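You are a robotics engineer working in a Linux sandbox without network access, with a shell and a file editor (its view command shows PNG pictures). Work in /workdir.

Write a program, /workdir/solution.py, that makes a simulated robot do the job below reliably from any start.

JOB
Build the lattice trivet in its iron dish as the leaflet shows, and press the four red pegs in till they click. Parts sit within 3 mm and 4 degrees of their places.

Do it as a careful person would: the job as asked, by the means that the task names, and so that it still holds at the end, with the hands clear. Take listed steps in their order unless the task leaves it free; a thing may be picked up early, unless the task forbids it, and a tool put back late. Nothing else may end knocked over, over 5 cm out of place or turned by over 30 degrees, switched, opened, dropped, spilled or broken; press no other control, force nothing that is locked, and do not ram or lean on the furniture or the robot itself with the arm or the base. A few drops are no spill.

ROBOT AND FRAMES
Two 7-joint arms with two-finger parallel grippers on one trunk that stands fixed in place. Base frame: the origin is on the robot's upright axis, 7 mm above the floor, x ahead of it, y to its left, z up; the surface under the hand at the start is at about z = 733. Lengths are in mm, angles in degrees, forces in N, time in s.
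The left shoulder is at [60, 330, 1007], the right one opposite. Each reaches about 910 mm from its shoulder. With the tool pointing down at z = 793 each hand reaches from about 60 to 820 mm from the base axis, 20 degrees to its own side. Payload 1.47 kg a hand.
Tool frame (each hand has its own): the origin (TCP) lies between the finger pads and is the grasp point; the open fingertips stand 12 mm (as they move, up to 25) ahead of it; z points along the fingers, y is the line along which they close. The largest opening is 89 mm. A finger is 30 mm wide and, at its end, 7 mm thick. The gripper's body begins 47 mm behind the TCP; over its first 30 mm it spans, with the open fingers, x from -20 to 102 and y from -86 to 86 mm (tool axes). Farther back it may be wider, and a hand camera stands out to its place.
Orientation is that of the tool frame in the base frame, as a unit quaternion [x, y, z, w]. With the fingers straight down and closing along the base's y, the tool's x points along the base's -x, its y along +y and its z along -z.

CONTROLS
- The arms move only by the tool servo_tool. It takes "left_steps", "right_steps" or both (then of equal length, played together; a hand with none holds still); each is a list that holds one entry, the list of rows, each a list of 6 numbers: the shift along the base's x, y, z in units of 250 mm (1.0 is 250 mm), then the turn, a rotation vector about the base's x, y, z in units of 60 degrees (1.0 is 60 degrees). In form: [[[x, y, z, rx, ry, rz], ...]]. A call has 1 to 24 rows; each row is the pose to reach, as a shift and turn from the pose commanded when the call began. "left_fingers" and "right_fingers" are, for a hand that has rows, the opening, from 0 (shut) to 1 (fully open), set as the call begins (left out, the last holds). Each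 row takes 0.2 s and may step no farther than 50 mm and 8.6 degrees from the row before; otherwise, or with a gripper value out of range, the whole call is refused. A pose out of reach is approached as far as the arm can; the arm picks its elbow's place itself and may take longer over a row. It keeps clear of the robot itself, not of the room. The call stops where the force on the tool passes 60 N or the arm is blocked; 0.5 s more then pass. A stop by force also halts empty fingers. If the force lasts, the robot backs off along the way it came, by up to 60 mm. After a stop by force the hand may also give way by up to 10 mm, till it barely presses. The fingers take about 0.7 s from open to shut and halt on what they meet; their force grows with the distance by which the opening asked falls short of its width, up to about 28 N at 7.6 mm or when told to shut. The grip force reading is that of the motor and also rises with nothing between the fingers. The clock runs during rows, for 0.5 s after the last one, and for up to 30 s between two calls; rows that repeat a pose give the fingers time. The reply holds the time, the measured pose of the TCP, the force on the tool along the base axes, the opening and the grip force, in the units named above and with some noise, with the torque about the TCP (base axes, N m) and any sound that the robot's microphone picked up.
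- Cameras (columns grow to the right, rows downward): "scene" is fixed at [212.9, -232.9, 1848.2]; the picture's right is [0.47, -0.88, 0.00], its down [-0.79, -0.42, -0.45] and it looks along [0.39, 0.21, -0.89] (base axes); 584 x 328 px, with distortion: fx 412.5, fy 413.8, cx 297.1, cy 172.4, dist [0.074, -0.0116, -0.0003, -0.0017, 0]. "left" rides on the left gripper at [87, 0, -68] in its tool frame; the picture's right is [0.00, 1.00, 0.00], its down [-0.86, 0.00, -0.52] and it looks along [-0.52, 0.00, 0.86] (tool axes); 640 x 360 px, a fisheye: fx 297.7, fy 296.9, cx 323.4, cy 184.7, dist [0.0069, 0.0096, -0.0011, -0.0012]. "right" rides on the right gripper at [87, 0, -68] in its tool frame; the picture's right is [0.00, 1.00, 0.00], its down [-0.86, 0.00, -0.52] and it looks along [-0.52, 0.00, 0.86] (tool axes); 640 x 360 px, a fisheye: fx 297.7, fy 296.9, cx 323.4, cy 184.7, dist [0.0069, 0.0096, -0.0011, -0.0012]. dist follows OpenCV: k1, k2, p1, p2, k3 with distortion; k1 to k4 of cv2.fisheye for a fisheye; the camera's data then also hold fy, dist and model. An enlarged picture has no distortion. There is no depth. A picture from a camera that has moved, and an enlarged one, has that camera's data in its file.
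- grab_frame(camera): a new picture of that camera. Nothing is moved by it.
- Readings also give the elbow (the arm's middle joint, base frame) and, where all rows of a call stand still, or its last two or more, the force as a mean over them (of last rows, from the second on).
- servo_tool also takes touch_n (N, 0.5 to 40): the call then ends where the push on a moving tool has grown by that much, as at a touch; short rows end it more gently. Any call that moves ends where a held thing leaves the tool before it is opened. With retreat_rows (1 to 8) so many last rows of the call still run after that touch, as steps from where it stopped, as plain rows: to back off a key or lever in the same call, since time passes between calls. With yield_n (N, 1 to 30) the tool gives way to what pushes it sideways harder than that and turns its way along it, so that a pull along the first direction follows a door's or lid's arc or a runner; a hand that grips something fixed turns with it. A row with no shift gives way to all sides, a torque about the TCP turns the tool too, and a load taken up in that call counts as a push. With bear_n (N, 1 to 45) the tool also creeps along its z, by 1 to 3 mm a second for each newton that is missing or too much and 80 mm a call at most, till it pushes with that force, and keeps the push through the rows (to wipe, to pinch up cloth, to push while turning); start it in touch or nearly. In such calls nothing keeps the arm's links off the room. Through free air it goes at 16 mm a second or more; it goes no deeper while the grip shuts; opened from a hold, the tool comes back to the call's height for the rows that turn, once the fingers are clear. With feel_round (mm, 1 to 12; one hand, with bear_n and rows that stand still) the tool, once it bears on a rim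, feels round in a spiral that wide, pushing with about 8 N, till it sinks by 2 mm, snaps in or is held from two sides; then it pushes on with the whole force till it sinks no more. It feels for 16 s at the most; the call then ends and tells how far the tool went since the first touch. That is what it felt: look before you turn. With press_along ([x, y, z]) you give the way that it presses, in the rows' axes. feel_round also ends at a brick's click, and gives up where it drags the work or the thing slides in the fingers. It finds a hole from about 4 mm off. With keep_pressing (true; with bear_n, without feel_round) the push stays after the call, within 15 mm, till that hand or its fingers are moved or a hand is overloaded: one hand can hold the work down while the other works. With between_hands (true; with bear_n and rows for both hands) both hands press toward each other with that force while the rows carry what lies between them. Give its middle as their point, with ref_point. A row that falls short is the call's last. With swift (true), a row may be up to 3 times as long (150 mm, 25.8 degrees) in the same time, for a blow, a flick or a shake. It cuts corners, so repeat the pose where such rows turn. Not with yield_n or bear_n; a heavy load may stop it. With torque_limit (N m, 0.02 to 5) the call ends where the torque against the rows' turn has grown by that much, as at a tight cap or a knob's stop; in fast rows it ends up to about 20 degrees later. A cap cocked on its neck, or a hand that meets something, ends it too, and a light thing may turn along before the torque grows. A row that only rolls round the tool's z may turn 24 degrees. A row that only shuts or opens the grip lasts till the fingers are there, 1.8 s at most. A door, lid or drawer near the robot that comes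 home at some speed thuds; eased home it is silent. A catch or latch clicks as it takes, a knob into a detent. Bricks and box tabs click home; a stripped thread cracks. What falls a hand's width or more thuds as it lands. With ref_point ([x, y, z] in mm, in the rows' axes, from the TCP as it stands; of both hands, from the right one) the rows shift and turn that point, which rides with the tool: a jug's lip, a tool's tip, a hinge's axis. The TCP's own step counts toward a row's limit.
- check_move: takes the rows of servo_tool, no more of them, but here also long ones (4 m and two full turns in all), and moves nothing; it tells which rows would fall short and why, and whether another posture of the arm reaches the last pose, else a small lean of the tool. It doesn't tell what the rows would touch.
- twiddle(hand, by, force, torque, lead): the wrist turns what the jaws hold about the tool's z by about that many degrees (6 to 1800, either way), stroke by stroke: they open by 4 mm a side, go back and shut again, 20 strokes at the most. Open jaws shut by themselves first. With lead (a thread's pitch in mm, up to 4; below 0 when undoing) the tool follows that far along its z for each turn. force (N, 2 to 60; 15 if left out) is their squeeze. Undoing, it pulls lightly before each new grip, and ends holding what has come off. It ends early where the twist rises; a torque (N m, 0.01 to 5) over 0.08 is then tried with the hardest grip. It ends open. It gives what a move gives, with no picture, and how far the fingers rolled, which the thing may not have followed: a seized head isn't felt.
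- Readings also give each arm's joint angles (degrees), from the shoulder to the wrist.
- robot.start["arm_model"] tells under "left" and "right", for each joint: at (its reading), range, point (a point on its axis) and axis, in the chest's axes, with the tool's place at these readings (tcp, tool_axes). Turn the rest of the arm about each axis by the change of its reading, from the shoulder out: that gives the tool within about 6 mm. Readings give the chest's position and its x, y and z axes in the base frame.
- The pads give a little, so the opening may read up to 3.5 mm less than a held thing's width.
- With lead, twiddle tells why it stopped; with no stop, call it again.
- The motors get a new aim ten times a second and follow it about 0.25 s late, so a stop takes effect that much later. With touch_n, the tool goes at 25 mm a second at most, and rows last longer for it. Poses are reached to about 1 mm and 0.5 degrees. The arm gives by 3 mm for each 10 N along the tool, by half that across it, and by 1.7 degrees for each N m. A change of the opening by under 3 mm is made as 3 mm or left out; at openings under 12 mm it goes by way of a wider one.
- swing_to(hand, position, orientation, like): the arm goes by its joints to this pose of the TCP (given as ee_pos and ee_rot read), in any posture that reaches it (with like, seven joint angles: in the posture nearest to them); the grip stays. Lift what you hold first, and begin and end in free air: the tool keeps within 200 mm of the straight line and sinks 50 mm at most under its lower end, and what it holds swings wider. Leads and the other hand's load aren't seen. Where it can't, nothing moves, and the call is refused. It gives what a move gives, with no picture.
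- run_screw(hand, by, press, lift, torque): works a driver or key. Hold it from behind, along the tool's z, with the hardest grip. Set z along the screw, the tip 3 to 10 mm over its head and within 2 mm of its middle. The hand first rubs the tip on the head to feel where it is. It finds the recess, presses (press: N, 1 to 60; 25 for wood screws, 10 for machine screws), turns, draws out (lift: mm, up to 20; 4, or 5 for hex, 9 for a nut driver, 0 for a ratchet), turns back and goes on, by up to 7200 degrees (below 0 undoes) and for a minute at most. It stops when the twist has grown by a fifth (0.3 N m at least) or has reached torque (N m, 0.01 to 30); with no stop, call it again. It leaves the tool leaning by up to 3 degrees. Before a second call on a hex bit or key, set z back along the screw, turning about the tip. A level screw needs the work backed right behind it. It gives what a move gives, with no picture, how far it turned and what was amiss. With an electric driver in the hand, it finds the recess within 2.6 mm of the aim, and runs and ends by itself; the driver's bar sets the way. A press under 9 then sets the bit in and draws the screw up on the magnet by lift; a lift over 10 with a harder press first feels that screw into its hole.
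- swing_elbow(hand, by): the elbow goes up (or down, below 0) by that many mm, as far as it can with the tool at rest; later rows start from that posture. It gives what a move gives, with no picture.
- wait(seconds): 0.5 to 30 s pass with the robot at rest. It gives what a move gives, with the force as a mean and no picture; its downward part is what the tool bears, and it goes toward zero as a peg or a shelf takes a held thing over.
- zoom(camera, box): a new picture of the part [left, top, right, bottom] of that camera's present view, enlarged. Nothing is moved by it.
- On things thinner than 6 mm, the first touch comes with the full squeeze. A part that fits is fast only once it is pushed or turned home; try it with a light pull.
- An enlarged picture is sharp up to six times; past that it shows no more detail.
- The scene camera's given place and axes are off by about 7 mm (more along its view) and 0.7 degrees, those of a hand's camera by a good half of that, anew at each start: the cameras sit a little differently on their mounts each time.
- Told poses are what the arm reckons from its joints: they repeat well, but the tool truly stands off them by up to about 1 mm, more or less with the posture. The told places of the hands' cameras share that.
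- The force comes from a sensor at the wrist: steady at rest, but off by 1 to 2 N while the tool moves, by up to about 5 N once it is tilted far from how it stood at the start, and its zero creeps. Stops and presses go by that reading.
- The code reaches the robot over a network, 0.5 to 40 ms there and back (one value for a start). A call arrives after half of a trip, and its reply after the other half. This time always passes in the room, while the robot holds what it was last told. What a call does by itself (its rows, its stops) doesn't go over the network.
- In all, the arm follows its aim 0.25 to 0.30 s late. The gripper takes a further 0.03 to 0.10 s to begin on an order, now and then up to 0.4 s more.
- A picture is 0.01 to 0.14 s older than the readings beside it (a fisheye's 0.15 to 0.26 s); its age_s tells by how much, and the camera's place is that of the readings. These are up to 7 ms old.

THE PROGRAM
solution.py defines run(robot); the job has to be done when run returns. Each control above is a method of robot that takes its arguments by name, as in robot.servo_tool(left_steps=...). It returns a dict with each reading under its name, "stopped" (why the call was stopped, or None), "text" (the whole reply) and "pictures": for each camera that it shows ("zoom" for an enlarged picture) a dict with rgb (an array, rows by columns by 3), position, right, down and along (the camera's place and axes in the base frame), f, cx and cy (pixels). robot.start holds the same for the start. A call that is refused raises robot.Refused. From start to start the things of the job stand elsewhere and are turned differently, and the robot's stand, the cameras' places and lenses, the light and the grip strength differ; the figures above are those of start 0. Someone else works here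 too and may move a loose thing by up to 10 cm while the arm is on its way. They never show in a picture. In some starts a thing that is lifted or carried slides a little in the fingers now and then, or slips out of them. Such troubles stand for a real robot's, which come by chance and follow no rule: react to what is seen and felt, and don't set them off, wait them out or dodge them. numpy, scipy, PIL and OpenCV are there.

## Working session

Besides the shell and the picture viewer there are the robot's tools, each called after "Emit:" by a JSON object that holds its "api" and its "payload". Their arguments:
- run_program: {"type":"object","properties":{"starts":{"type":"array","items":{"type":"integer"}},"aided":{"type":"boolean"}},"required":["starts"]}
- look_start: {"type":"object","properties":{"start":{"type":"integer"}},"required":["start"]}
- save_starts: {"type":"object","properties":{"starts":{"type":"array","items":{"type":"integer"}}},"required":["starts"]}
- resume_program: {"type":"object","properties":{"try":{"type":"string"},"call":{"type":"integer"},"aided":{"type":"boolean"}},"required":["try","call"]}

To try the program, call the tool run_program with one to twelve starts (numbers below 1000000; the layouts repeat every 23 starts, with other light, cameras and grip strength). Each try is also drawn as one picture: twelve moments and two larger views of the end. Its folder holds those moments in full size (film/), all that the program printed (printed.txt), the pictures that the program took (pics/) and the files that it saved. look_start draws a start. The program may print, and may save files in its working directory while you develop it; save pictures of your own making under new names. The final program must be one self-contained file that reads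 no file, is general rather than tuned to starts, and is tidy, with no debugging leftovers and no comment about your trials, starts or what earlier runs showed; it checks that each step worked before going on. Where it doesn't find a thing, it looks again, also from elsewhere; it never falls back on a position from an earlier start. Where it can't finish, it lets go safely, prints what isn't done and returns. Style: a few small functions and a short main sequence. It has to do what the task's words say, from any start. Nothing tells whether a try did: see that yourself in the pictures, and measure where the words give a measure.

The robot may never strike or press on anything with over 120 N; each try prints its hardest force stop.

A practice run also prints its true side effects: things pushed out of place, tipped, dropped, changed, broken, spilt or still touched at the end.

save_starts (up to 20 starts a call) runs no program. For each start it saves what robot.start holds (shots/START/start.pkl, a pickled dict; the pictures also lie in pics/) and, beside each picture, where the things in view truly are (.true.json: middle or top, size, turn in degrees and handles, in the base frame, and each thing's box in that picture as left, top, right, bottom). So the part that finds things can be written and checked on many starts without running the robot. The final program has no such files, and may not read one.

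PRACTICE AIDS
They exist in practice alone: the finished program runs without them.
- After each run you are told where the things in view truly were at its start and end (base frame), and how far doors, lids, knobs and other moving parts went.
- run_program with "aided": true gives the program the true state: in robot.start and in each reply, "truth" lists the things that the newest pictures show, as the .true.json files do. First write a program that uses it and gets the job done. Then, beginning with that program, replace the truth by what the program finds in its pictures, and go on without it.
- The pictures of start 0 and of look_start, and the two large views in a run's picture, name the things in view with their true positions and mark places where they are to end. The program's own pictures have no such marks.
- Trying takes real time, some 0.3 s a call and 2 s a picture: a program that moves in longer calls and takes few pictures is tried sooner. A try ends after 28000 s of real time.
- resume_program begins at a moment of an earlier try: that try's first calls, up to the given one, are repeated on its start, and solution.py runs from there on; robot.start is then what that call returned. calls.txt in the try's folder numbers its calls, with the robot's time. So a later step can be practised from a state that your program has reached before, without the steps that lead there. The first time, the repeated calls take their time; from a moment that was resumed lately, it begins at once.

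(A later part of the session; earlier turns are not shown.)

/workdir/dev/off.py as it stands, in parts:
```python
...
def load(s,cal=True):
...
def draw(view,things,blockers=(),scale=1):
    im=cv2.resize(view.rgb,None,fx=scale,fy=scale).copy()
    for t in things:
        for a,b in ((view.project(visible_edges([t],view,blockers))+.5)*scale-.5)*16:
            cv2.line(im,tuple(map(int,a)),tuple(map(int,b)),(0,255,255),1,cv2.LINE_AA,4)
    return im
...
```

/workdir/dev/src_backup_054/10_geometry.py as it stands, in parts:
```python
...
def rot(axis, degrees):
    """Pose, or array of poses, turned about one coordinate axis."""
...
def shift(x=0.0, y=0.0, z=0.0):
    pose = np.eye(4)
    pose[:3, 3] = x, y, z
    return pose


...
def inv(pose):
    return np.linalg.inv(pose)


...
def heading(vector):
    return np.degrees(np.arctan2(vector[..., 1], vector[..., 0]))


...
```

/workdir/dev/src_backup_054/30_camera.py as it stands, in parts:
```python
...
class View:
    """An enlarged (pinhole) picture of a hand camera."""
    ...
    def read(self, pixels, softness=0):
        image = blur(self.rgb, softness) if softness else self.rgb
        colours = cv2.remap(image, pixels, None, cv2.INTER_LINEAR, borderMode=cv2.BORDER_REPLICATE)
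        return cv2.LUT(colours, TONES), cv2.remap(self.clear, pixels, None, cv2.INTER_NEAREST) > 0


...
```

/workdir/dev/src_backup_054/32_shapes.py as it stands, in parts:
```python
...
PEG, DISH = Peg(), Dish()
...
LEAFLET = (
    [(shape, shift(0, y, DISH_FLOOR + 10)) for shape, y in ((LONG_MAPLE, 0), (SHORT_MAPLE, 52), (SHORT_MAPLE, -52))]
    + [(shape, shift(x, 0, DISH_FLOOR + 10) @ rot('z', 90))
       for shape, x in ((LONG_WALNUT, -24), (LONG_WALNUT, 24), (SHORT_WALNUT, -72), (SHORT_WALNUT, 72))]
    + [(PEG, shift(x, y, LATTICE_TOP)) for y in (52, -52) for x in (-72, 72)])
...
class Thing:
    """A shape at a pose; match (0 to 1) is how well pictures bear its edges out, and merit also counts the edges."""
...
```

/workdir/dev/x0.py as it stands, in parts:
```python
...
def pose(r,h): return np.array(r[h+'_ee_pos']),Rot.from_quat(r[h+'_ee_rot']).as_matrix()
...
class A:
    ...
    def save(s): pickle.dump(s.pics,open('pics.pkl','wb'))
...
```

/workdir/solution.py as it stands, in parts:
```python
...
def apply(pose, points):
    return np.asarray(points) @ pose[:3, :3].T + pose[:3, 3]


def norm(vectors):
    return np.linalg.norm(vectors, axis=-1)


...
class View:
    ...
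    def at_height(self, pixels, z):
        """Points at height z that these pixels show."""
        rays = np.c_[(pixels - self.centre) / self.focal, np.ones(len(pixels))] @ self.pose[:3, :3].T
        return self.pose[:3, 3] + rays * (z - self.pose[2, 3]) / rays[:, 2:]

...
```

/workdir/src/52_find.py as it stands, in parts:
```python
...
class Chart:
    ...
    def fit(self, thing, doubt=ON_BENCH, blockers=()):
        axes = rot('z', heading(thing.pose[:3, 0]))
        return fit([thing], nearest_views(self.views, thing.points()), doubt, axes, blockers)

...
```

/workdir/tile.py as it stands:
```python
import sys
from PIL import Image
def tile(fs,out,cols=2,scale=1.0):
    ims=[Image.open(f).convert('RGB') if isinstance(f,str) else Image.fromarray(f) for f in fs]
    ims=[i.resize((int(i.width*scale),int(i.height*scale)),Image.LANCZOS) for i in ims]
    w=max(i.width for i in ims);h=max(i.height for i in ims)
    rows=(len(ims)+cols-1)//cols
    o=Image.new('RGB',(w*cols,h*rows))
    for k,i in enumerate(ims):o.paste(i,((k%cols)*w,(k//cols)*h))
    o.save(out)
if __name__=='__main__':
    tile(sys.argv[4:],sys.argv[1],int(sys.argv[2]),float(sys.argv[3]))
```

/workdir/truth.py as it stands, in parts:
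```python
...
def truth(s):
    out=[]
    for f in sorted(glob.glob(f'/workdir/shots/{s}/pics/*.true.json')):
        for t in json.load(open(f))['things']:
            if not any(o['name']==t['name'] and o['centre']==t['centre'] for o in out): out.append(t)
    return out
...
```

```bash
cd /workdir && cat src/30_camera.py src/34_fit.py; sed -n 1,60p dev/off.py; cat runs/055_start207/pics/704_zoom.json; grep -n "class Bench" -A48 solution.py
```

```text
# ---------------------------------------------------------------- pictures

TONES = np.log(np.arange(256, dtype=np.float32) + 12)


class View:
    """An enlarged (pinhole) picture of a hand camera."""

    def __init__(self, picture, hand, mount, mount_error, opening):
        self.hand, self.rgb, self.opening = hand, picture['rgb'], opening
        self.focal, self.centre = np.float32(picture['f']), np.float32([picture['cx'], picture['cy']])
        self.told = camera_pose(picture)
        self.tool = self.told @ inv(mount)
        self.pose = self.told @ mount_error
        self.mask_hand(7 if np.allclose(mount_error, np.eye(4)) else 1)

    def project(self, points):
        local = apply(np.float32(inv(self.pose)), np.float32(points))
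        return local[..., :2] * (self.focal / np.maximum(local[..., 2:], 1)) + self.centre

    def at_height(self, pixels, z):
        """Points at height z that these pixels show."""
        rays = np.c_[(pixels - self.centre) / self.focal, np.ones(len(pixels))] @ self.pose[:3, :3].T
        return self.pose[:3, 3] + rays * (z - self.pose[2, 3]) / rays[:, 2:]

    def mask_hand(self, margin):
        """Marks the pixels that the hand itself does not cover."""
        self.clear = np.ones(self.rgb.shape[:2], np.uint8)
        for bounds in hand_boxes(self.opening)[2:]:
            outline = self.project(apply(self.tool, corners(bounds + [[-margin], [margin]])))
            cv2.fillConvexPoly(self.clear, cv2.convexHull(outline.clip(-2e4, 2e4).astype(np.int32)), 0)

    def sample(self, points, softness=0):
        """The tones (logarithms of the colours) at a 2-D array of points, and which of them are in sight."""
        return self.read(self.project(points), softness)

    def read(self, pixels, softness=0):
        image = blur(self.rgb, softness) if softness else self.rgb
        colours = cv2.remap(image, pixels, None, cv2.INTER_LINEAR, borderMode=cv2.BORDER_REPLICATE)
        return cv2.LUT(colours, TONES), cv2.remap(self.clear, pixels, None, cv2.INTER_NEAREST) > 0


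def camera_pose(picture):
    pose = shift(*picture['position'])
    axes = np.array([picture['right'], picture['down'], picture['along']]).T
    pose[:3, :3] = Rotation.from_matrix(axes).as_matrix()
    return pose


def blur(image, sigma):
    return cv2.GaussianBlur(image, (0, 0), sigma)


def texture(tone):
    """Fine detail of a picture, with its contrast evened out."""
    grey = tone.mean(2)
    detail = blur(grey, 0.9) - blur(grey, 3.5)
    return np.uint8(128 + 30 * (detail / np.sqrt(blur(detail ** 2, 4) + 0.006 ** 2)).clip(-4, 4))


# ---------------------------------------------------------------- fitting shapes to pictures

def visible_edges(things, view, blockers):
    """The edges of the things, in the base frame, that nothing hides from the camera."""
    eye = view.pose[:3, 3]
    edges = np.concatenate([apply(t.pose, t.shape.edges(apply(inv(t.pose), eye))) for t in things])
    ends = view.project(edges)
    edges = edges[view.sample(edges)[1].all(1) & (norm(ends[:, 1] - ends[:, 0]) > 1.5)]
    middles = edges.mean(1)[:, None]
    rays = middles + (eye - middles) / norm(eye - middles)[..., None] * np.linspace(1, 10, 22)[:, None] ** 2
    hidden = [(thing.distance(rays) < -0.1).any(1) for thing in (*things, *blockers)]
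    return edges[~np.any(hidden, 0)]


def edge_readings(edges, view, pivot, reach):
    """For each edge: how it shifts sideways as the thing moves, and the offsets (mm) and strengths of
    the steps in colour near it."""
    ends, middles = view.project(edges), edges.mean(1)
    across = (ends[:, 1] - ends[:, 0])[:, ::-1] * [1, -1]
    across /= norm(across)[:, None]
    pixel_size = norm(middles - view.pose[:3, 3]) / view.focal
    span = int(reach / np.median(pixel_size)) + 4
    along = np.linspace(ends[:, 0], ends[:, 1], 12, axis=1)[:, 1:-1]
    pixels = (along[:, :, None] + np.arange(-span, span + 1)[:, None] * across[:, None, None]).astype(np.float32)
    tone, seen = view.read(pixels.reshape(-1, 2 * span + 1, 2))
    profile = tone.reshape(len(edges), 10, -1, 3).mean(1)
    steps = norm(ndimage.gaussian_filter1d(profile, 0.9, axis=1, order=1)) * 3
    low, mid, high = steps[:, :-2], steps[:, 1:-1], steps[:, 2:]
    peaks = mid * ((mid > low) & (mid >= high) & seen.reshape(len(edges), 10, -1).all(1)[:, 1:-1])
    places = np.arange(1 - span, span) + (0.5 * (high - low) / np.maximum(2 * mid - low - high, 1e-6)).clip(-1, 1)
    strongest = np.argsort(-peaks, 1)[:, :7]
    peaks, places = (np.take_along_axis(values, strongest, 1) for values in (peaks, places))
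    nudged = [view.project(pivot + apply(from_twist(unit * 0.2), middles - pivot)) for unit in np.eye(6)]
    slopes = ((nudged - view.project(middles)) * across).sum(2).T * pixel_size[:, None] / 0.2
    return slopes, places * pixel_size[:, None], peaks ** 2 / (peaks ** 2 + 0.12 ** 2), np.hypot(0.3, 0.7 * pixel_size)


def agreement(readings, twists, slack):
    """For each trial twist and edge, how well the nearest step agrees and where that step lies."""
    slopes, places, strengths, blurs = readings
    misses = (places - (twists @ slopes.T)[..., None]) / np.hypot(blurs, slack)[:, None]
    scores = strengths * np.exp(-0.5 * misses ** 2)
    return scores.max(2), places[np.arange(len(places)), scores.argmax(2)]


def best_twist(readings, doubt, spent, spread):
    """The small motion that lays the most edges on steps, having regard to the motion already spent."""
    slopes = readings[0]
    trials = np.random.default_rng(0).normal(size=(1200, 6)) * np.linspace(0, spread, 1200)[:, None] ** 0.5 * doubt
    totals = np.concatenate([agreement(readings, batch, 1.2)[0].sum(1) for batch in np.split(trials, 20)])
    trials = trials[np.argsort(-totals)[:24]]
    for slack in (1.2, 0.9, 0.6, 0.4, 0.2, 0, 0, 0):
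        weights, places = agreement(readings, trials, slack)
        weighted = slopes.T * (weights / readings[3] ** 2)[:, None]
        pull = weighted @ places[..., None] - (spent / doubt ** 2)[:, None]
        trials = np.linalg.solve(weighted @ slopes + np.diag(doubt ** -2), pull)[..., 0]
    scores = agreement(readings, trials, 0)[0]
    best = np.argmax(scores.sum(1) - 0.25 * norm((trials + spent) / doubt) ** 2)
    return trials[best], scores[best]


def fit(things, views, doubt, axes=np.eye(4), blockers=()):
    """Moves things as one body until their edges lie on those in the views; returns the first of them.

    doubt holds the likely error along and about each of the given axes.
    """
    doubt, spent = np.array(doubt, float), np.zeros(6)
    to_base = np.kron(np.eye(2), axes[:3, :3])
    lever = np.radians(norm(things[0].shape.points).max())
    for spread, reach in ((1.5, 2.5 * doubt[:3].max() + 1.5 * lever * doubt[3:].max()), (0.05, 3)):
        pivot = things[0].position
        in_sight = [(visible_edges(things, view, blockers), view) for view in views]
        in_sight = [(edges, view) for edges, view in in_sight if len(edges) > 4]
        if not in_sight:
            return Thing(things[0].shape, things[0].pose)
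        slopes, *rest = map(np.concatenate, zip(*(edge_readings(*sight, pivot, reach) for sight in in_sight)))
        twist, scores = best_twist((slopes @ to_base, *rest), doubt, spent, spread)
        spent += twist
        motion = shift(*pivot) @ from_twist(to_base @ twist) @ shift(*-pivot)
        things = [Thing(t.shape, motion @ t.pose) for t in things]
    along = np.vstack([edges.mean(1) for edges, _ in in_sight]) @ things[0].pose[:3, 0]
    weakest = min(stretch.mean() for stretch in np.array_split(scores[along.argsort()], int(np.ptp(along) / 35) + 1))
    match = (scores.mean() + weakest) / 2
    return Thing(things[0].shape, things[0].pose, match, match ** 2 * (scores - 0.35).sum() / len(in_sight))


import sys,glob,pickle,time,os
sys.path.insert(0,'/workdir')
for _f in sorted(glob.glob('/workdir/src/*.py')): exec(compile(open(_f).read(),_f,'exec'))
from tile import tile
from PIL import Image
np.set_printoptions(precision=2,suppress=True,linewidth=170)
def mkview(d):
    v=View.__new__(View);v.__dict__.update(d);v.tone=np.log(v.rgb.astype(np.float32)+12);return v
def load(s,cal=True):
    d=pickle.load(open(f'/workdir/runs/008_start{s}/survey.pkl','rb'))
    views=[mkview(v) for v in d['views']]
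    T=[]
    for t in d['truth']:
        if not any(o['name']==t['name'] and o['centre']==t['centre'] for o in T): T.append(t)
    z=[t for t in T if 'slat' in t['name']][0]['foot_top_z'][0]
    if cal:
        c=pickle.load(open(f'/workdir/runs/008_start{s}/cal.pkl','rb'));z=c['z']
        for v,p in zip(views,c['poses']):v.pose=p;v.mask_hand(2)
    return views,T,z,d['wall']

def draw(view,things,blockers=(),scale=1):
    im=cv2.resize(view.rgb,None,fx=scale,fy=scale).copy()
    for t in things:
        for a,b in ((view.project(visible_edges([t],view,blockers))+.5)*scale-.5)*16:
            cv2.line(im,tuple(map(int,a)),tuple(map(int,b)),(0,255,255),1,cv2.LINE_AA,4)
    return im
def err(t,T):
    c=[o for o in T if o['name'].endswith(t.shape.name)]
    if not c: return None
    p=apply(t.pose,[0,0,-3.75]) if t.shape is PEG else t.position
    o=min(c,key=lambda o:norm(np.array(o['centre'][:2])-p[:2]))
    return np.r_[p[:2]-o['centre'][:2],(heading(t.pose[:3,0])-o['yaw']+90)%180-90].round(1)
def load2(f):
    d=pickle.load(open(f,'rb'));T=[]
    for t in d['truth'][::-1][:400]:
        if not any(o['name']==t['name'] and norm(np.subtract(o['centre'],t['centre']))<3 for o in T): T.append(t)
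    b=Bench();b.z,b.wall,b.built=d['z'],d['wall'],d['built']
    return [mkview(v) for v in d['views']],T,b
def crop(v,p,r=130,im=None,out=380):
    c=v.project(np.asarray(p,float));k=v.focal/norm(v.pose[:3,3]-p)*r;im=v.rgb if im is None else im;s=im.shape[0]/640
    M=np.array([[1,0,-(c[0]-k)*s],[0,1,-(c[1]-k)*s]])*out/(2*k*s);return cv2.warpAffine(im,M,(out,out),flags=cv2.INTER_CUBIC)
{"position": [788.5, 13.0, 914.3], "right": [-0.415, -0.9098, -0.0002], "down": [-0.779, 0.3553, 0.5166], "along": [-0.4699, 0.2146, -0.8562], "f": 337.9, "cx": 175.4, "cy": 331.6, "age_s": 0.208}957:class Bench:
958-    """What is known of the bench top and of everything on it."""
959-
960-    def __init__(self):
961-        self.z, self.z_doubt = ROUGH_BENCH_HEIGHT, 20.0
962-        self.wall = shift(y=-800)
963-        self.fixtures, self.spots = cKDTree(np.empty((0, 3))), None
964-        self.dish, self.loose, self.lifted = None, [], None
965-        self.built, self.pressed, self.click_heard = set(), set(), False
966-
967-    def find_wall(self, views):
968-        """Finds the bench's right end, behind which a wall stands, as a frame whose y points into the free side."""
969-        strongest = 0.06
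970-        for frame in shift(600, -200, self.z) @ rot('z', np.arange(-20, 20.1, 0.5)):
971-            tone = from_above(views, apply(frame, grid((-220, 260), (-560, -60), 3)))
972-            pale, seen = hues(tone)[..., 1], tone.any(2)
973-            steps = np.percentile((pale[:, :-4] - pale[:, 4:]) * seen[:, :-4] * seen[:, 4:], 45, axis=0)
974-            if steps.max() > strongest:
975-                strongest, self.wall = steps.max(), frame @ shift(y=-554 + 3 * steps.argmax())
976-
977-    def right_end(self, x):
978-        return self.wall[1, 3] + (x - self.wall[0, 3]) * self.wall[1, 0] / self.wall[0, 0]
979-
980-    def distance(self, points):
981-        """How far points are from the wall, from tall things and from the layer in which the parts lie."""
982-        tall = self.fixtures.query(points, eps=0.1, distance_upper_bound=140)[0]
983-        return np.min([apply(inv(self.wall), points)[..., 1], points[..., 2] - self.z - 30, tall], 0)
984-
985-    def lattice(self, frame=None):
986-        """The parts that are in their places."""
987-        frame = self.dish.pose if frame is None else frame
988-        return [Thing(shape, frame @ place) for step, (shape, place) in enumerate(LEAFLET) if step in self.built]
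989-
990-    def things(self, without=None):
991-        return [thing for thing in (self.dish, *self.lattice(), *self.loose) if thing is not without]
992-
993-    def points(self, without=None):
994-        return np.vstack([thing.points() for thing in self.things(without)] + [self.fixtures.data])
995-
996-    def free_spots(self):
997-        """Spots between the arms, the roomiest first."""
998-        spots = self.spots[(abs(self.spots - [475, 0]) < (100, 250)).all(1)]
999-        room = cKDTree(self.points()[:, :2]).query(spots)[0]
1000-        return np.insert(spots, 2, self.z, 1)[np.argsort(0.3 * norm(spots - [460, 20]) - np.minimum(room, 130))]
1001-
1002-    def take_stock(self, views):
1003-        chart = Chart(views, self.wall, self.z)
1004-        frame = chart.search(DISH, np.eye(4), chart.open, 1)[0]
1005-        if self.dish and frame[:3, 0] @ self.dish.pose[:3, 0] < 0:
```

View /workdir/runs/055_start207/pics/704_zoom.png

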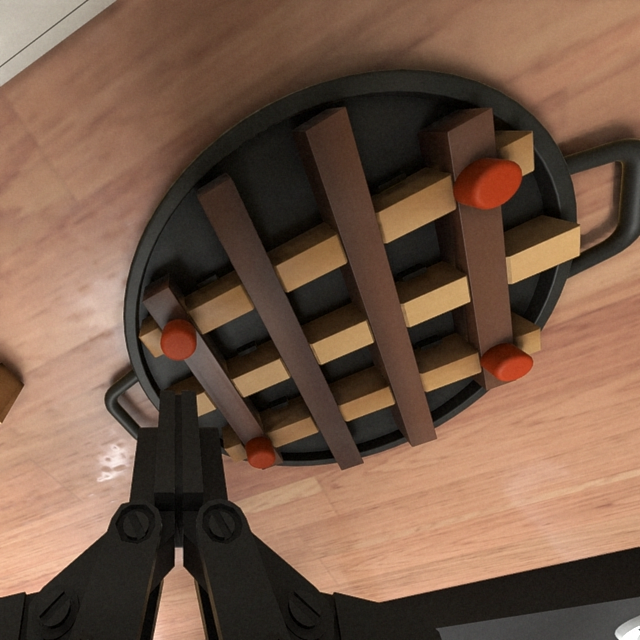

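```bash
cd /workdir && cat > dev/t_end.py <<'EOF'
exec(open('/workdir/dev/off.py').read())
import json
MOUNT=np.eye(4);MOUNT[:3,:3]=Rotation.from_matrix(np.array([[0,1,0],[-0.856,0,-0.517],[-0.517,0,0.856]]).T).as_matrix();MOUNT[:3,3]=87,0,-68
def view(f):
    p=json.load(open(f));p['rgb']=np.array(Image.open(f[:-5]+'.png').convert('RGB'))
    return View(p,'x',MOUNT,np.eye(4),20)
END={'055_start35':(696,-58,754,-83),'055_start36':(652,-213,765,-98),'055_start37':(690,-25,765,-80),'055_start38':(656,-63,765,-87),
'055_start39':(738,-91,765,-86),'055_start40':(619,-50,753,-89),'055_start207':(665,-29,750,-85)}
for run,(x,y,z,a) in END.items():
    fs=sorted(glob.glob(f'runs/{run}/pics/*_zoom.json'))
    fs=[f for f in fs if 'true' not in f]
    out=[]
    for f in fs[-2:]:
        v=view(f);F=shift(x,y,z-17)@rot('z',a)
        lat=[Thing(s,F@p) for s,p in LEAFLET[:7]]
        L=fit(lat,[v],(3,3,3,1,1,1))
        F=L.pose@inv(LEAFLET[0][1]);lat=[Thing(s,F@p) for s,p in LEAFLET[:7]]
        D=fit([Thing(DISH,F)],[v],(3,3,0.1,0.05,0.05,1.5),F,lat)
        rel=inv(D.pose)@F
        out.append(f'{rel[:2,3].round(1)} {heading(rel[:3,0]):.1f}deg m{L.match:.2f}/{D.match:.2f}')
    print(run,' | '.join(out))
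EOF
python dev/t_end.py; ls runs/054_start18 runs/054_start18/pics | tail -5
```

```text
055_start35 [-0.7 -0.2] -0.0deg m0.65/0.44 | [-0.8 -0.1] -0.1deg m0.69/0.53
055_start36 [ 0.3 -0.7] 0.2deg m0.56/0.44 | [ 0.  -0.6] -0.1deg m0.54/0.57
055_start37 [ 0.4 -0.5] -0.0deg m0.46/0.57 | [-0.3 -0.1] -0.3deg m0.54/0.35
055_start38 [ 0.3 -0.3] -0.1deg m0.60/0.39 | [ 0.1 -0. ] -0.2deg m0.53/0.37
055_start39 [ 0.4 -0.3] 0.1deg m0.61/0.48 | [0.2 0. ] 0.1deg m0.56/0.55
055_start40 [ 0.3 -0.8] 0.1deg m0.64/0.41 | [ 0.2 -0.5] -0.1deg m0.64/0.56
055_start207 [-0.  -0.2] 0.3deg m0.68/0.37 | [-0.5  0.4] -0.1deg m0.68/0.55
573_zoom.png
575_zoom.json
575_zoom.png
586_zoom.json
586_zoom.png
```

Emit:
{"api": "save_starts", "payload": {"starts": [18,19,20,21,22]}}

```text
shots/18: start.pkl, pics/000_scene.true.json, pics/000_right.true.json, pics/000_left.true.json
shots/19: start.pkl, pics/000_scene.true.json, pics/000_right.true.json, pics/000_left.true.json
shots/20: start.pkl, pics/000_scene.true.json, pics/000_right.true.json, pics/000_left.true.json
shots/21: start.pkl, pics/000_scene.true.json, pics/000_right.true.json, pics/000_left.true.json
shots/22: start.pkl, pics/000_scene.true.json, pics/000_right.true.json, pics/000_left.true.json
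```

```bash
cd /workdir && cat > dev/t_end2.py <<'EOF'
src=open('/workdir/dev/t_end.py').read()
exec(src[:src.index('END=')])
S={'055_start207':(667,-25,733,-85)}
for s in range(18,23):
    for f in glob.glob(f'shots/{s}/pics/*.true.json'):
        T=json.load(open(f)); T=T if isinstance(T,list) else T.get('things',[])
        for t in T:
            if 'dish' in t['name']: S[f'054_start{s}']=(*t['centre'][:2],t['foot_top_z'][0],t['yaw'])
for run,(x,y,z,a) in S.items():
    out=[]
    for f in sorted(glob.glob(f'runs/{run}/pics/*_zoom.json'))[-2:]:
        v=view(f);F=shift(x,y,z)@rot('z',a)
        L=fit([Thing(s,F@p) for s,p in LEAFLET[:7]],[v],(4,4,3,1,1,1))
        F=L.pose@inv(LEAFLET[0][1]);lat=[Thing(s,F@p) for s,p in LEAFLET[:7]]
        D=fit([Thing(DISH,shift(2,4)@F)],[v],(3,3,0.1,0.05,0.05,1.5),F,lat)
        rel=inv(D.pose)@F
        out.append(f'{rel[:2,3].round(1)} {heading(rel[:3,0]):.1f}deg m{L.match:.2f}/{D.match:.2f}')
    print(run,' | '.join(out))
ims=[]
for d in sorted(glob.glob('runs/054_*')+glob.glob('runs/055_*')):
    im=np.array(Image.open(sorted(glob.glob(d+'/film/*.png'))[-1]).convert('RGB'))
    h,w=im.shape[:2]; im=cv2.resize(im[int(h*.15):,int(w*.2):int(w*.8)],(440,350),interpolation=cv2.INTER_CUBIC)
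    cv2.putText(im,d[9:],(5,20),0,0.7,(255,255,0),2); ims.append(im)
Image.fromarray(np.vstack([np.hstack(ims[i:i+4]) for i in (0,4,8)])).save('dev/v_ends.png')
EOF
python dev/t_end2.py; md5sum solution.py runs/054_start18/solution.py runs/055_start35/solution.py; cat runs/054_*/printed.txt
```

```text
055_start207 [ 0.1 -0.2] 0.3deg m0.72/0.37 | [-0.5  0.4] -0.0deg m0.68/0.55
054_start18 [-1.8 -3.7] 1.4deg m0.38/0.29 | [0.5 5.1] 2.1deg m0.36/0.42
054_start19 [-1.1 -0.8] -0.1deg m0.72/0.47 | [-1.3 -0.8] -0.1deg m0.59/0.53
054_start21 [ 0.  -0.8] 0.2deg m0.65/0.54 | [-0.1 -0.6] 0.0deg m0.67/0.56
b024b37cd7ce0a0142b57a2f7b8e52c1  solution.py
b024b37cd7ce0a0142b57a2f7b8e52c1  runs/054_start18/solution.py
b024b37cd7ce0a0142b57a2f7b8e52c1  runs/055_start35/solution.py
Setback: the left arm has no clear way to [800. 339. 843.].
Done: the lattice is built and all four pegs have clicked.
Done: the lattice is built and all four pegs have clicked.
Done: the lattice is built and all four pegs have clicked.
Setback: the short walnut slat slipped out of the right hand.
Done: the lattice is built and all four pegs have clicked.
Done: the lattice is built and all four pegs have clicked.
```

View /workdir/dev/v_ends.png

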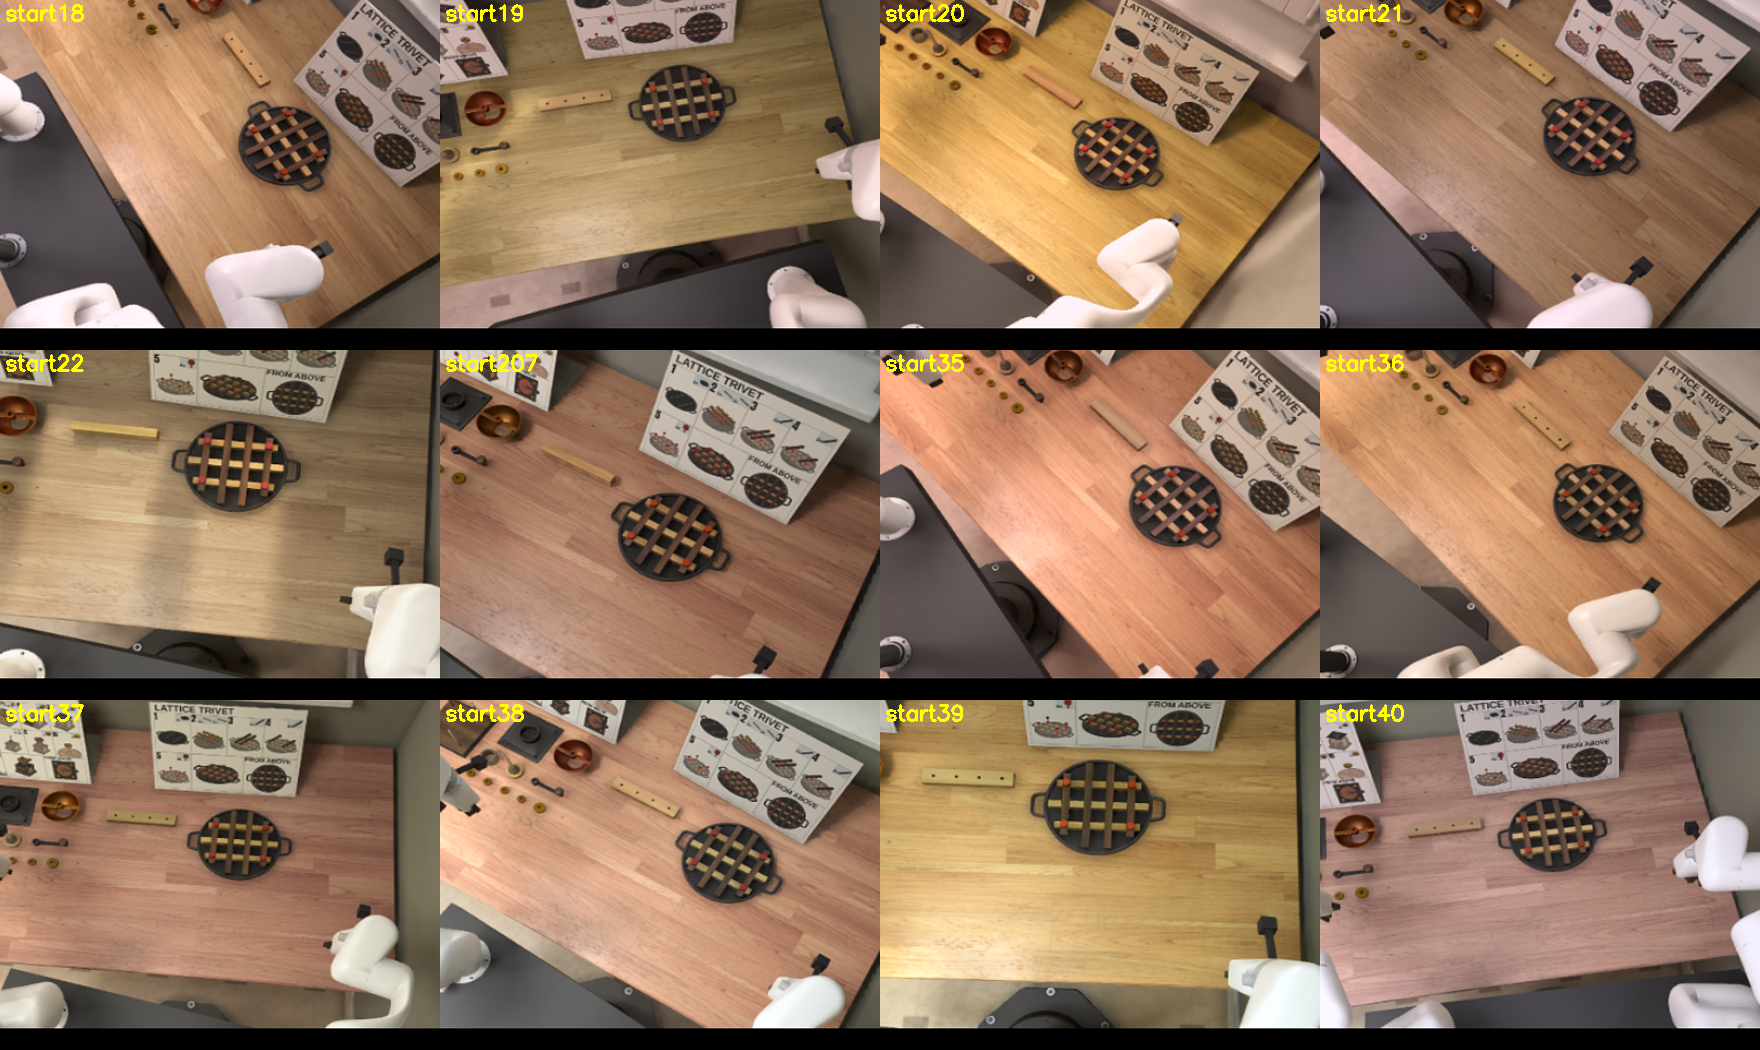

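```bash
cd /workdir && cat > dev/t_end3.py <<'EOF'
src=open('/workdir/dev/t_end.py').read()
exec(src[:src.index('END=')])
ims=[]
for s in (18,20,22):
    run=f'054_start{s}';T=[]
    for f in glob.glob(f'shots/{s}/pics/*.true.json'):
        t=json.load(open(f)); T+=t if isinstance(t,list) else t.get('things',[])
    z=[t for t in T if 'slat' in t['name']][0]['foot_top_z'][0]
    a=[t for t in T if any(k in t['name'] for k in('dish','thumb','wheel'))][0]['yaw']
    out=[]
    for f in sorted(glob.glob(f'runs/{run}/pics/*_zoom.json'))[-2:]:
        v=view(f);c=v.rgb.astype(float)
        red=(c[...,0]>2.3*c[...,1])&(c[...,0]>70)
        n,lab,st,cen=cv2.connectedComponentsWithStats(np.uint8(red))
        P=v.at_height(cen[1:][st[1:,4]>150],z+34)[:,:2]
        corners_=apply(rot('z',a),[(x,y,0) for x in(-72,72) for y in(-52,52)])[:,:2]
        C=(P[:,None]-corners_).reshape(-1,2); d=norm(C[:,None]-C)<14; c0=C[d[d.sum(1).argmax()]].mean(0)
        L=max((fit([Thing(sh,shift(c0[0]+dx,c0[1]+dy,z)@rot('z',a)@p) for sh,p in LEAFLET[:7]],[v],(2,2,2,.7,.7,1)) for dx in(-3,0,3) for dy in(-3,0,3)),key=lambda t:t.match)
        F=L.pose@inv(LEAFLET[0][1]);lat=[Thing(sh,F@p) for sh,p in LEAFLET[:7]]
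        D=max((fit([Thing(DISH,shift(dx,dy)@F)],[v],(3,3,0.1,0.05,0.05,1.5),F,lat) for dx in(-3,3) for dy in(-3,3)),key=lambda t:t.match)
        rel=inv(D.pose)@F
        out.append(f'{rel[:2,3].round(1)} {heading(rel[:3,0]):.1f}deg m{L.match:.2f}/{D.match:.2f}')
    print(run,' | '.join(out))
EOF
python dev/t_end3.py; md5sum solution.py; grep -nE "open\(|truth|imwrite|np\.save|pickle" solution.py; grep -n "print(" solution.py
```

```text
054_start18 [-10.   -6.3] 0.1deg m0.22/0.19 | [-0.9  1.9] -1.0deg m0.45/0.33
054_start20 [-1.1 -0.1] -0.3deg m0.62/0.51 | [-1.  -0.2] -0.2deg m0.61/0.61
054_start22 [-0.4 -0.1] 0.1deg m0.66/0.45 | [-0.5 -0.2] 0.0deg m0.65/0.59
b024b37cd7ce0a0142b57a2f7b8e52c1  solution.py
1619:            print(f'Setback: {trouble}.')
1624:    print(f'Not done: {", ".join(undone)}.' if undone else 'Done: the lattice is built and all four pegs have clicked.')
```

```bash
cd /workdir && cat > dev/t_end4.py <<'EOF'
src=open('/workdir/dev/t_end.py').read()
exec(src[:src.index('END=')])
T=[]
for f in glob.glob('shots/18/pics/*.true.json'):
    t=json.load(open(f)); T+=t if isinstance(t,list) else t.get('things',[])
d=[t for t in T if 'dish' in t['name']][0];print(d)
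x,y=d['centre'][:2];z=d['foot_top_z'][0];a=d['yaw']
ims=[]
for f in sorted(glob.glob('runs/054_start18/pics/*_zoom.json'))[-6:]:
    v=view(f)
    L=max((fit([Thing(sh,shift(x+dx,y+dy,z+dz)@rot('z',a)@p) for sh,p in LEAFLET[:7]],[v],(3,3,3,1,1,1)) for dx in(-5,0,5) for dy in(-5,0,5) for dz in (-4,4)),key=lambda t:t.match)
    F=L.pose@inv(LEAFLET[0][1]);lat=[Thing(sh,F@p) for sh,p in LEAFLET[:7]]
    D=max((fit([Thing(DISH,shift(dx,dy)@F)],[v],(3,3,0.1,0.05,0.05,1.5),F,lat) for dx in(-3,3) for dy in(-3,3)),key=lambda t:t.match)
    rel=inv(D.pose)@F
    print(f,f'{rel[:2,3].round(1)} {heading(rel[:3,0]):.1f}deg m{L.match:.2f}/{D.match:.2f}',(F[:3,3]-[x,y,z]).round(1))
    ims.append(draw(v,lat+[D]))
Image.fromarray(np.hstack(ims[-2:])).save('dev/v_18.png')
EOF
python dev/t_end4.py
```

```text
{'name': 'trivet dish', 'centre': [627.0, -84.0, 758.0], 'size': [307.0, 240.0, 17.0], 'yaw': -89.0, 'tilt': 0, 'foot_top_z': [749.0, 767.0], 'box': [315, 126, 381, 207]}
runs/054_start18/pics/552_zoom.json [-2.9  3.1] -0.0deg m0.00/0.00 [-5. -5. -4.]
runs/054_start18/pics/557_zoom.json [-2.9  3.1] -0.0deg m0.00/0.00 [-5. -5. -4.]
runs/054_start18/pics/561_zoom.json [-2.9  3.1] -0.0deg m0.00/0.00 [-5. -5. -4.]
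runs/054_start18/pics/573_zoom.json [0.5 2.4] -0.2deg m0.58/0.63 [-6.2 -5.3 -4.3]
runs/054_start18/pics/575_zoom.json [0.4 0.2] -0.1deg m0.55/0.58 [-12.9  -5.1  -8.9]
runs/054_start18/pics/586_zoom.json [0.2 0.3] 0.1deg m0.56/0.58 [-12.8  -4.6  -8.5]
```

View /workdir/dev/v_18.png

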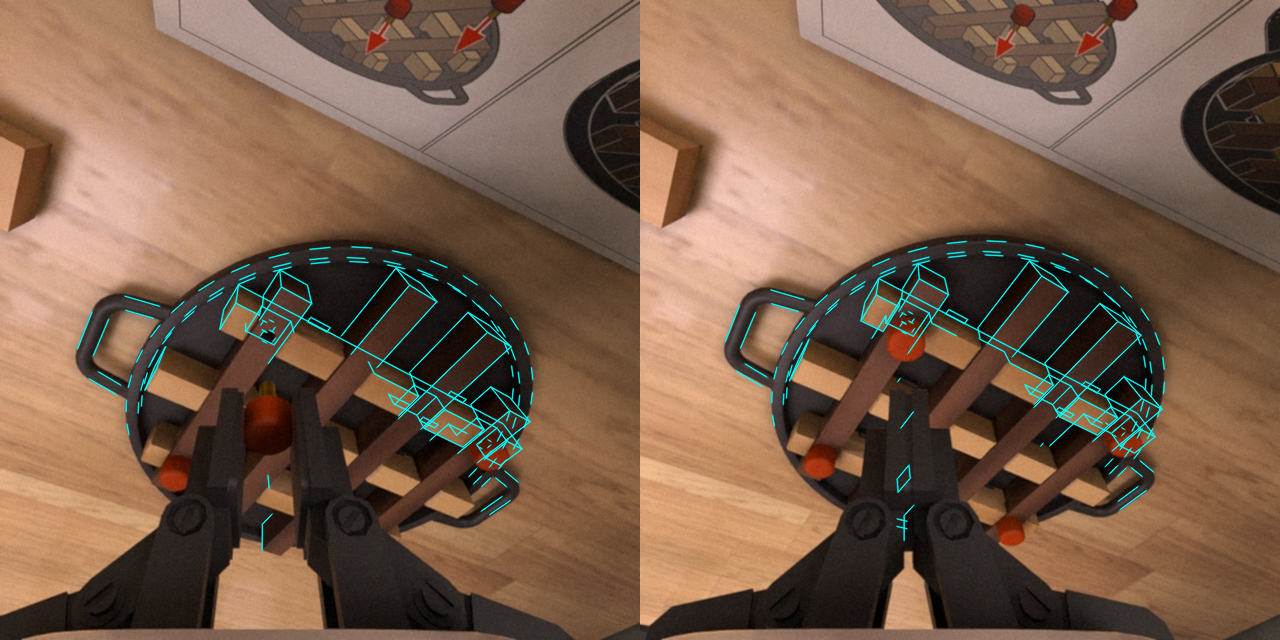

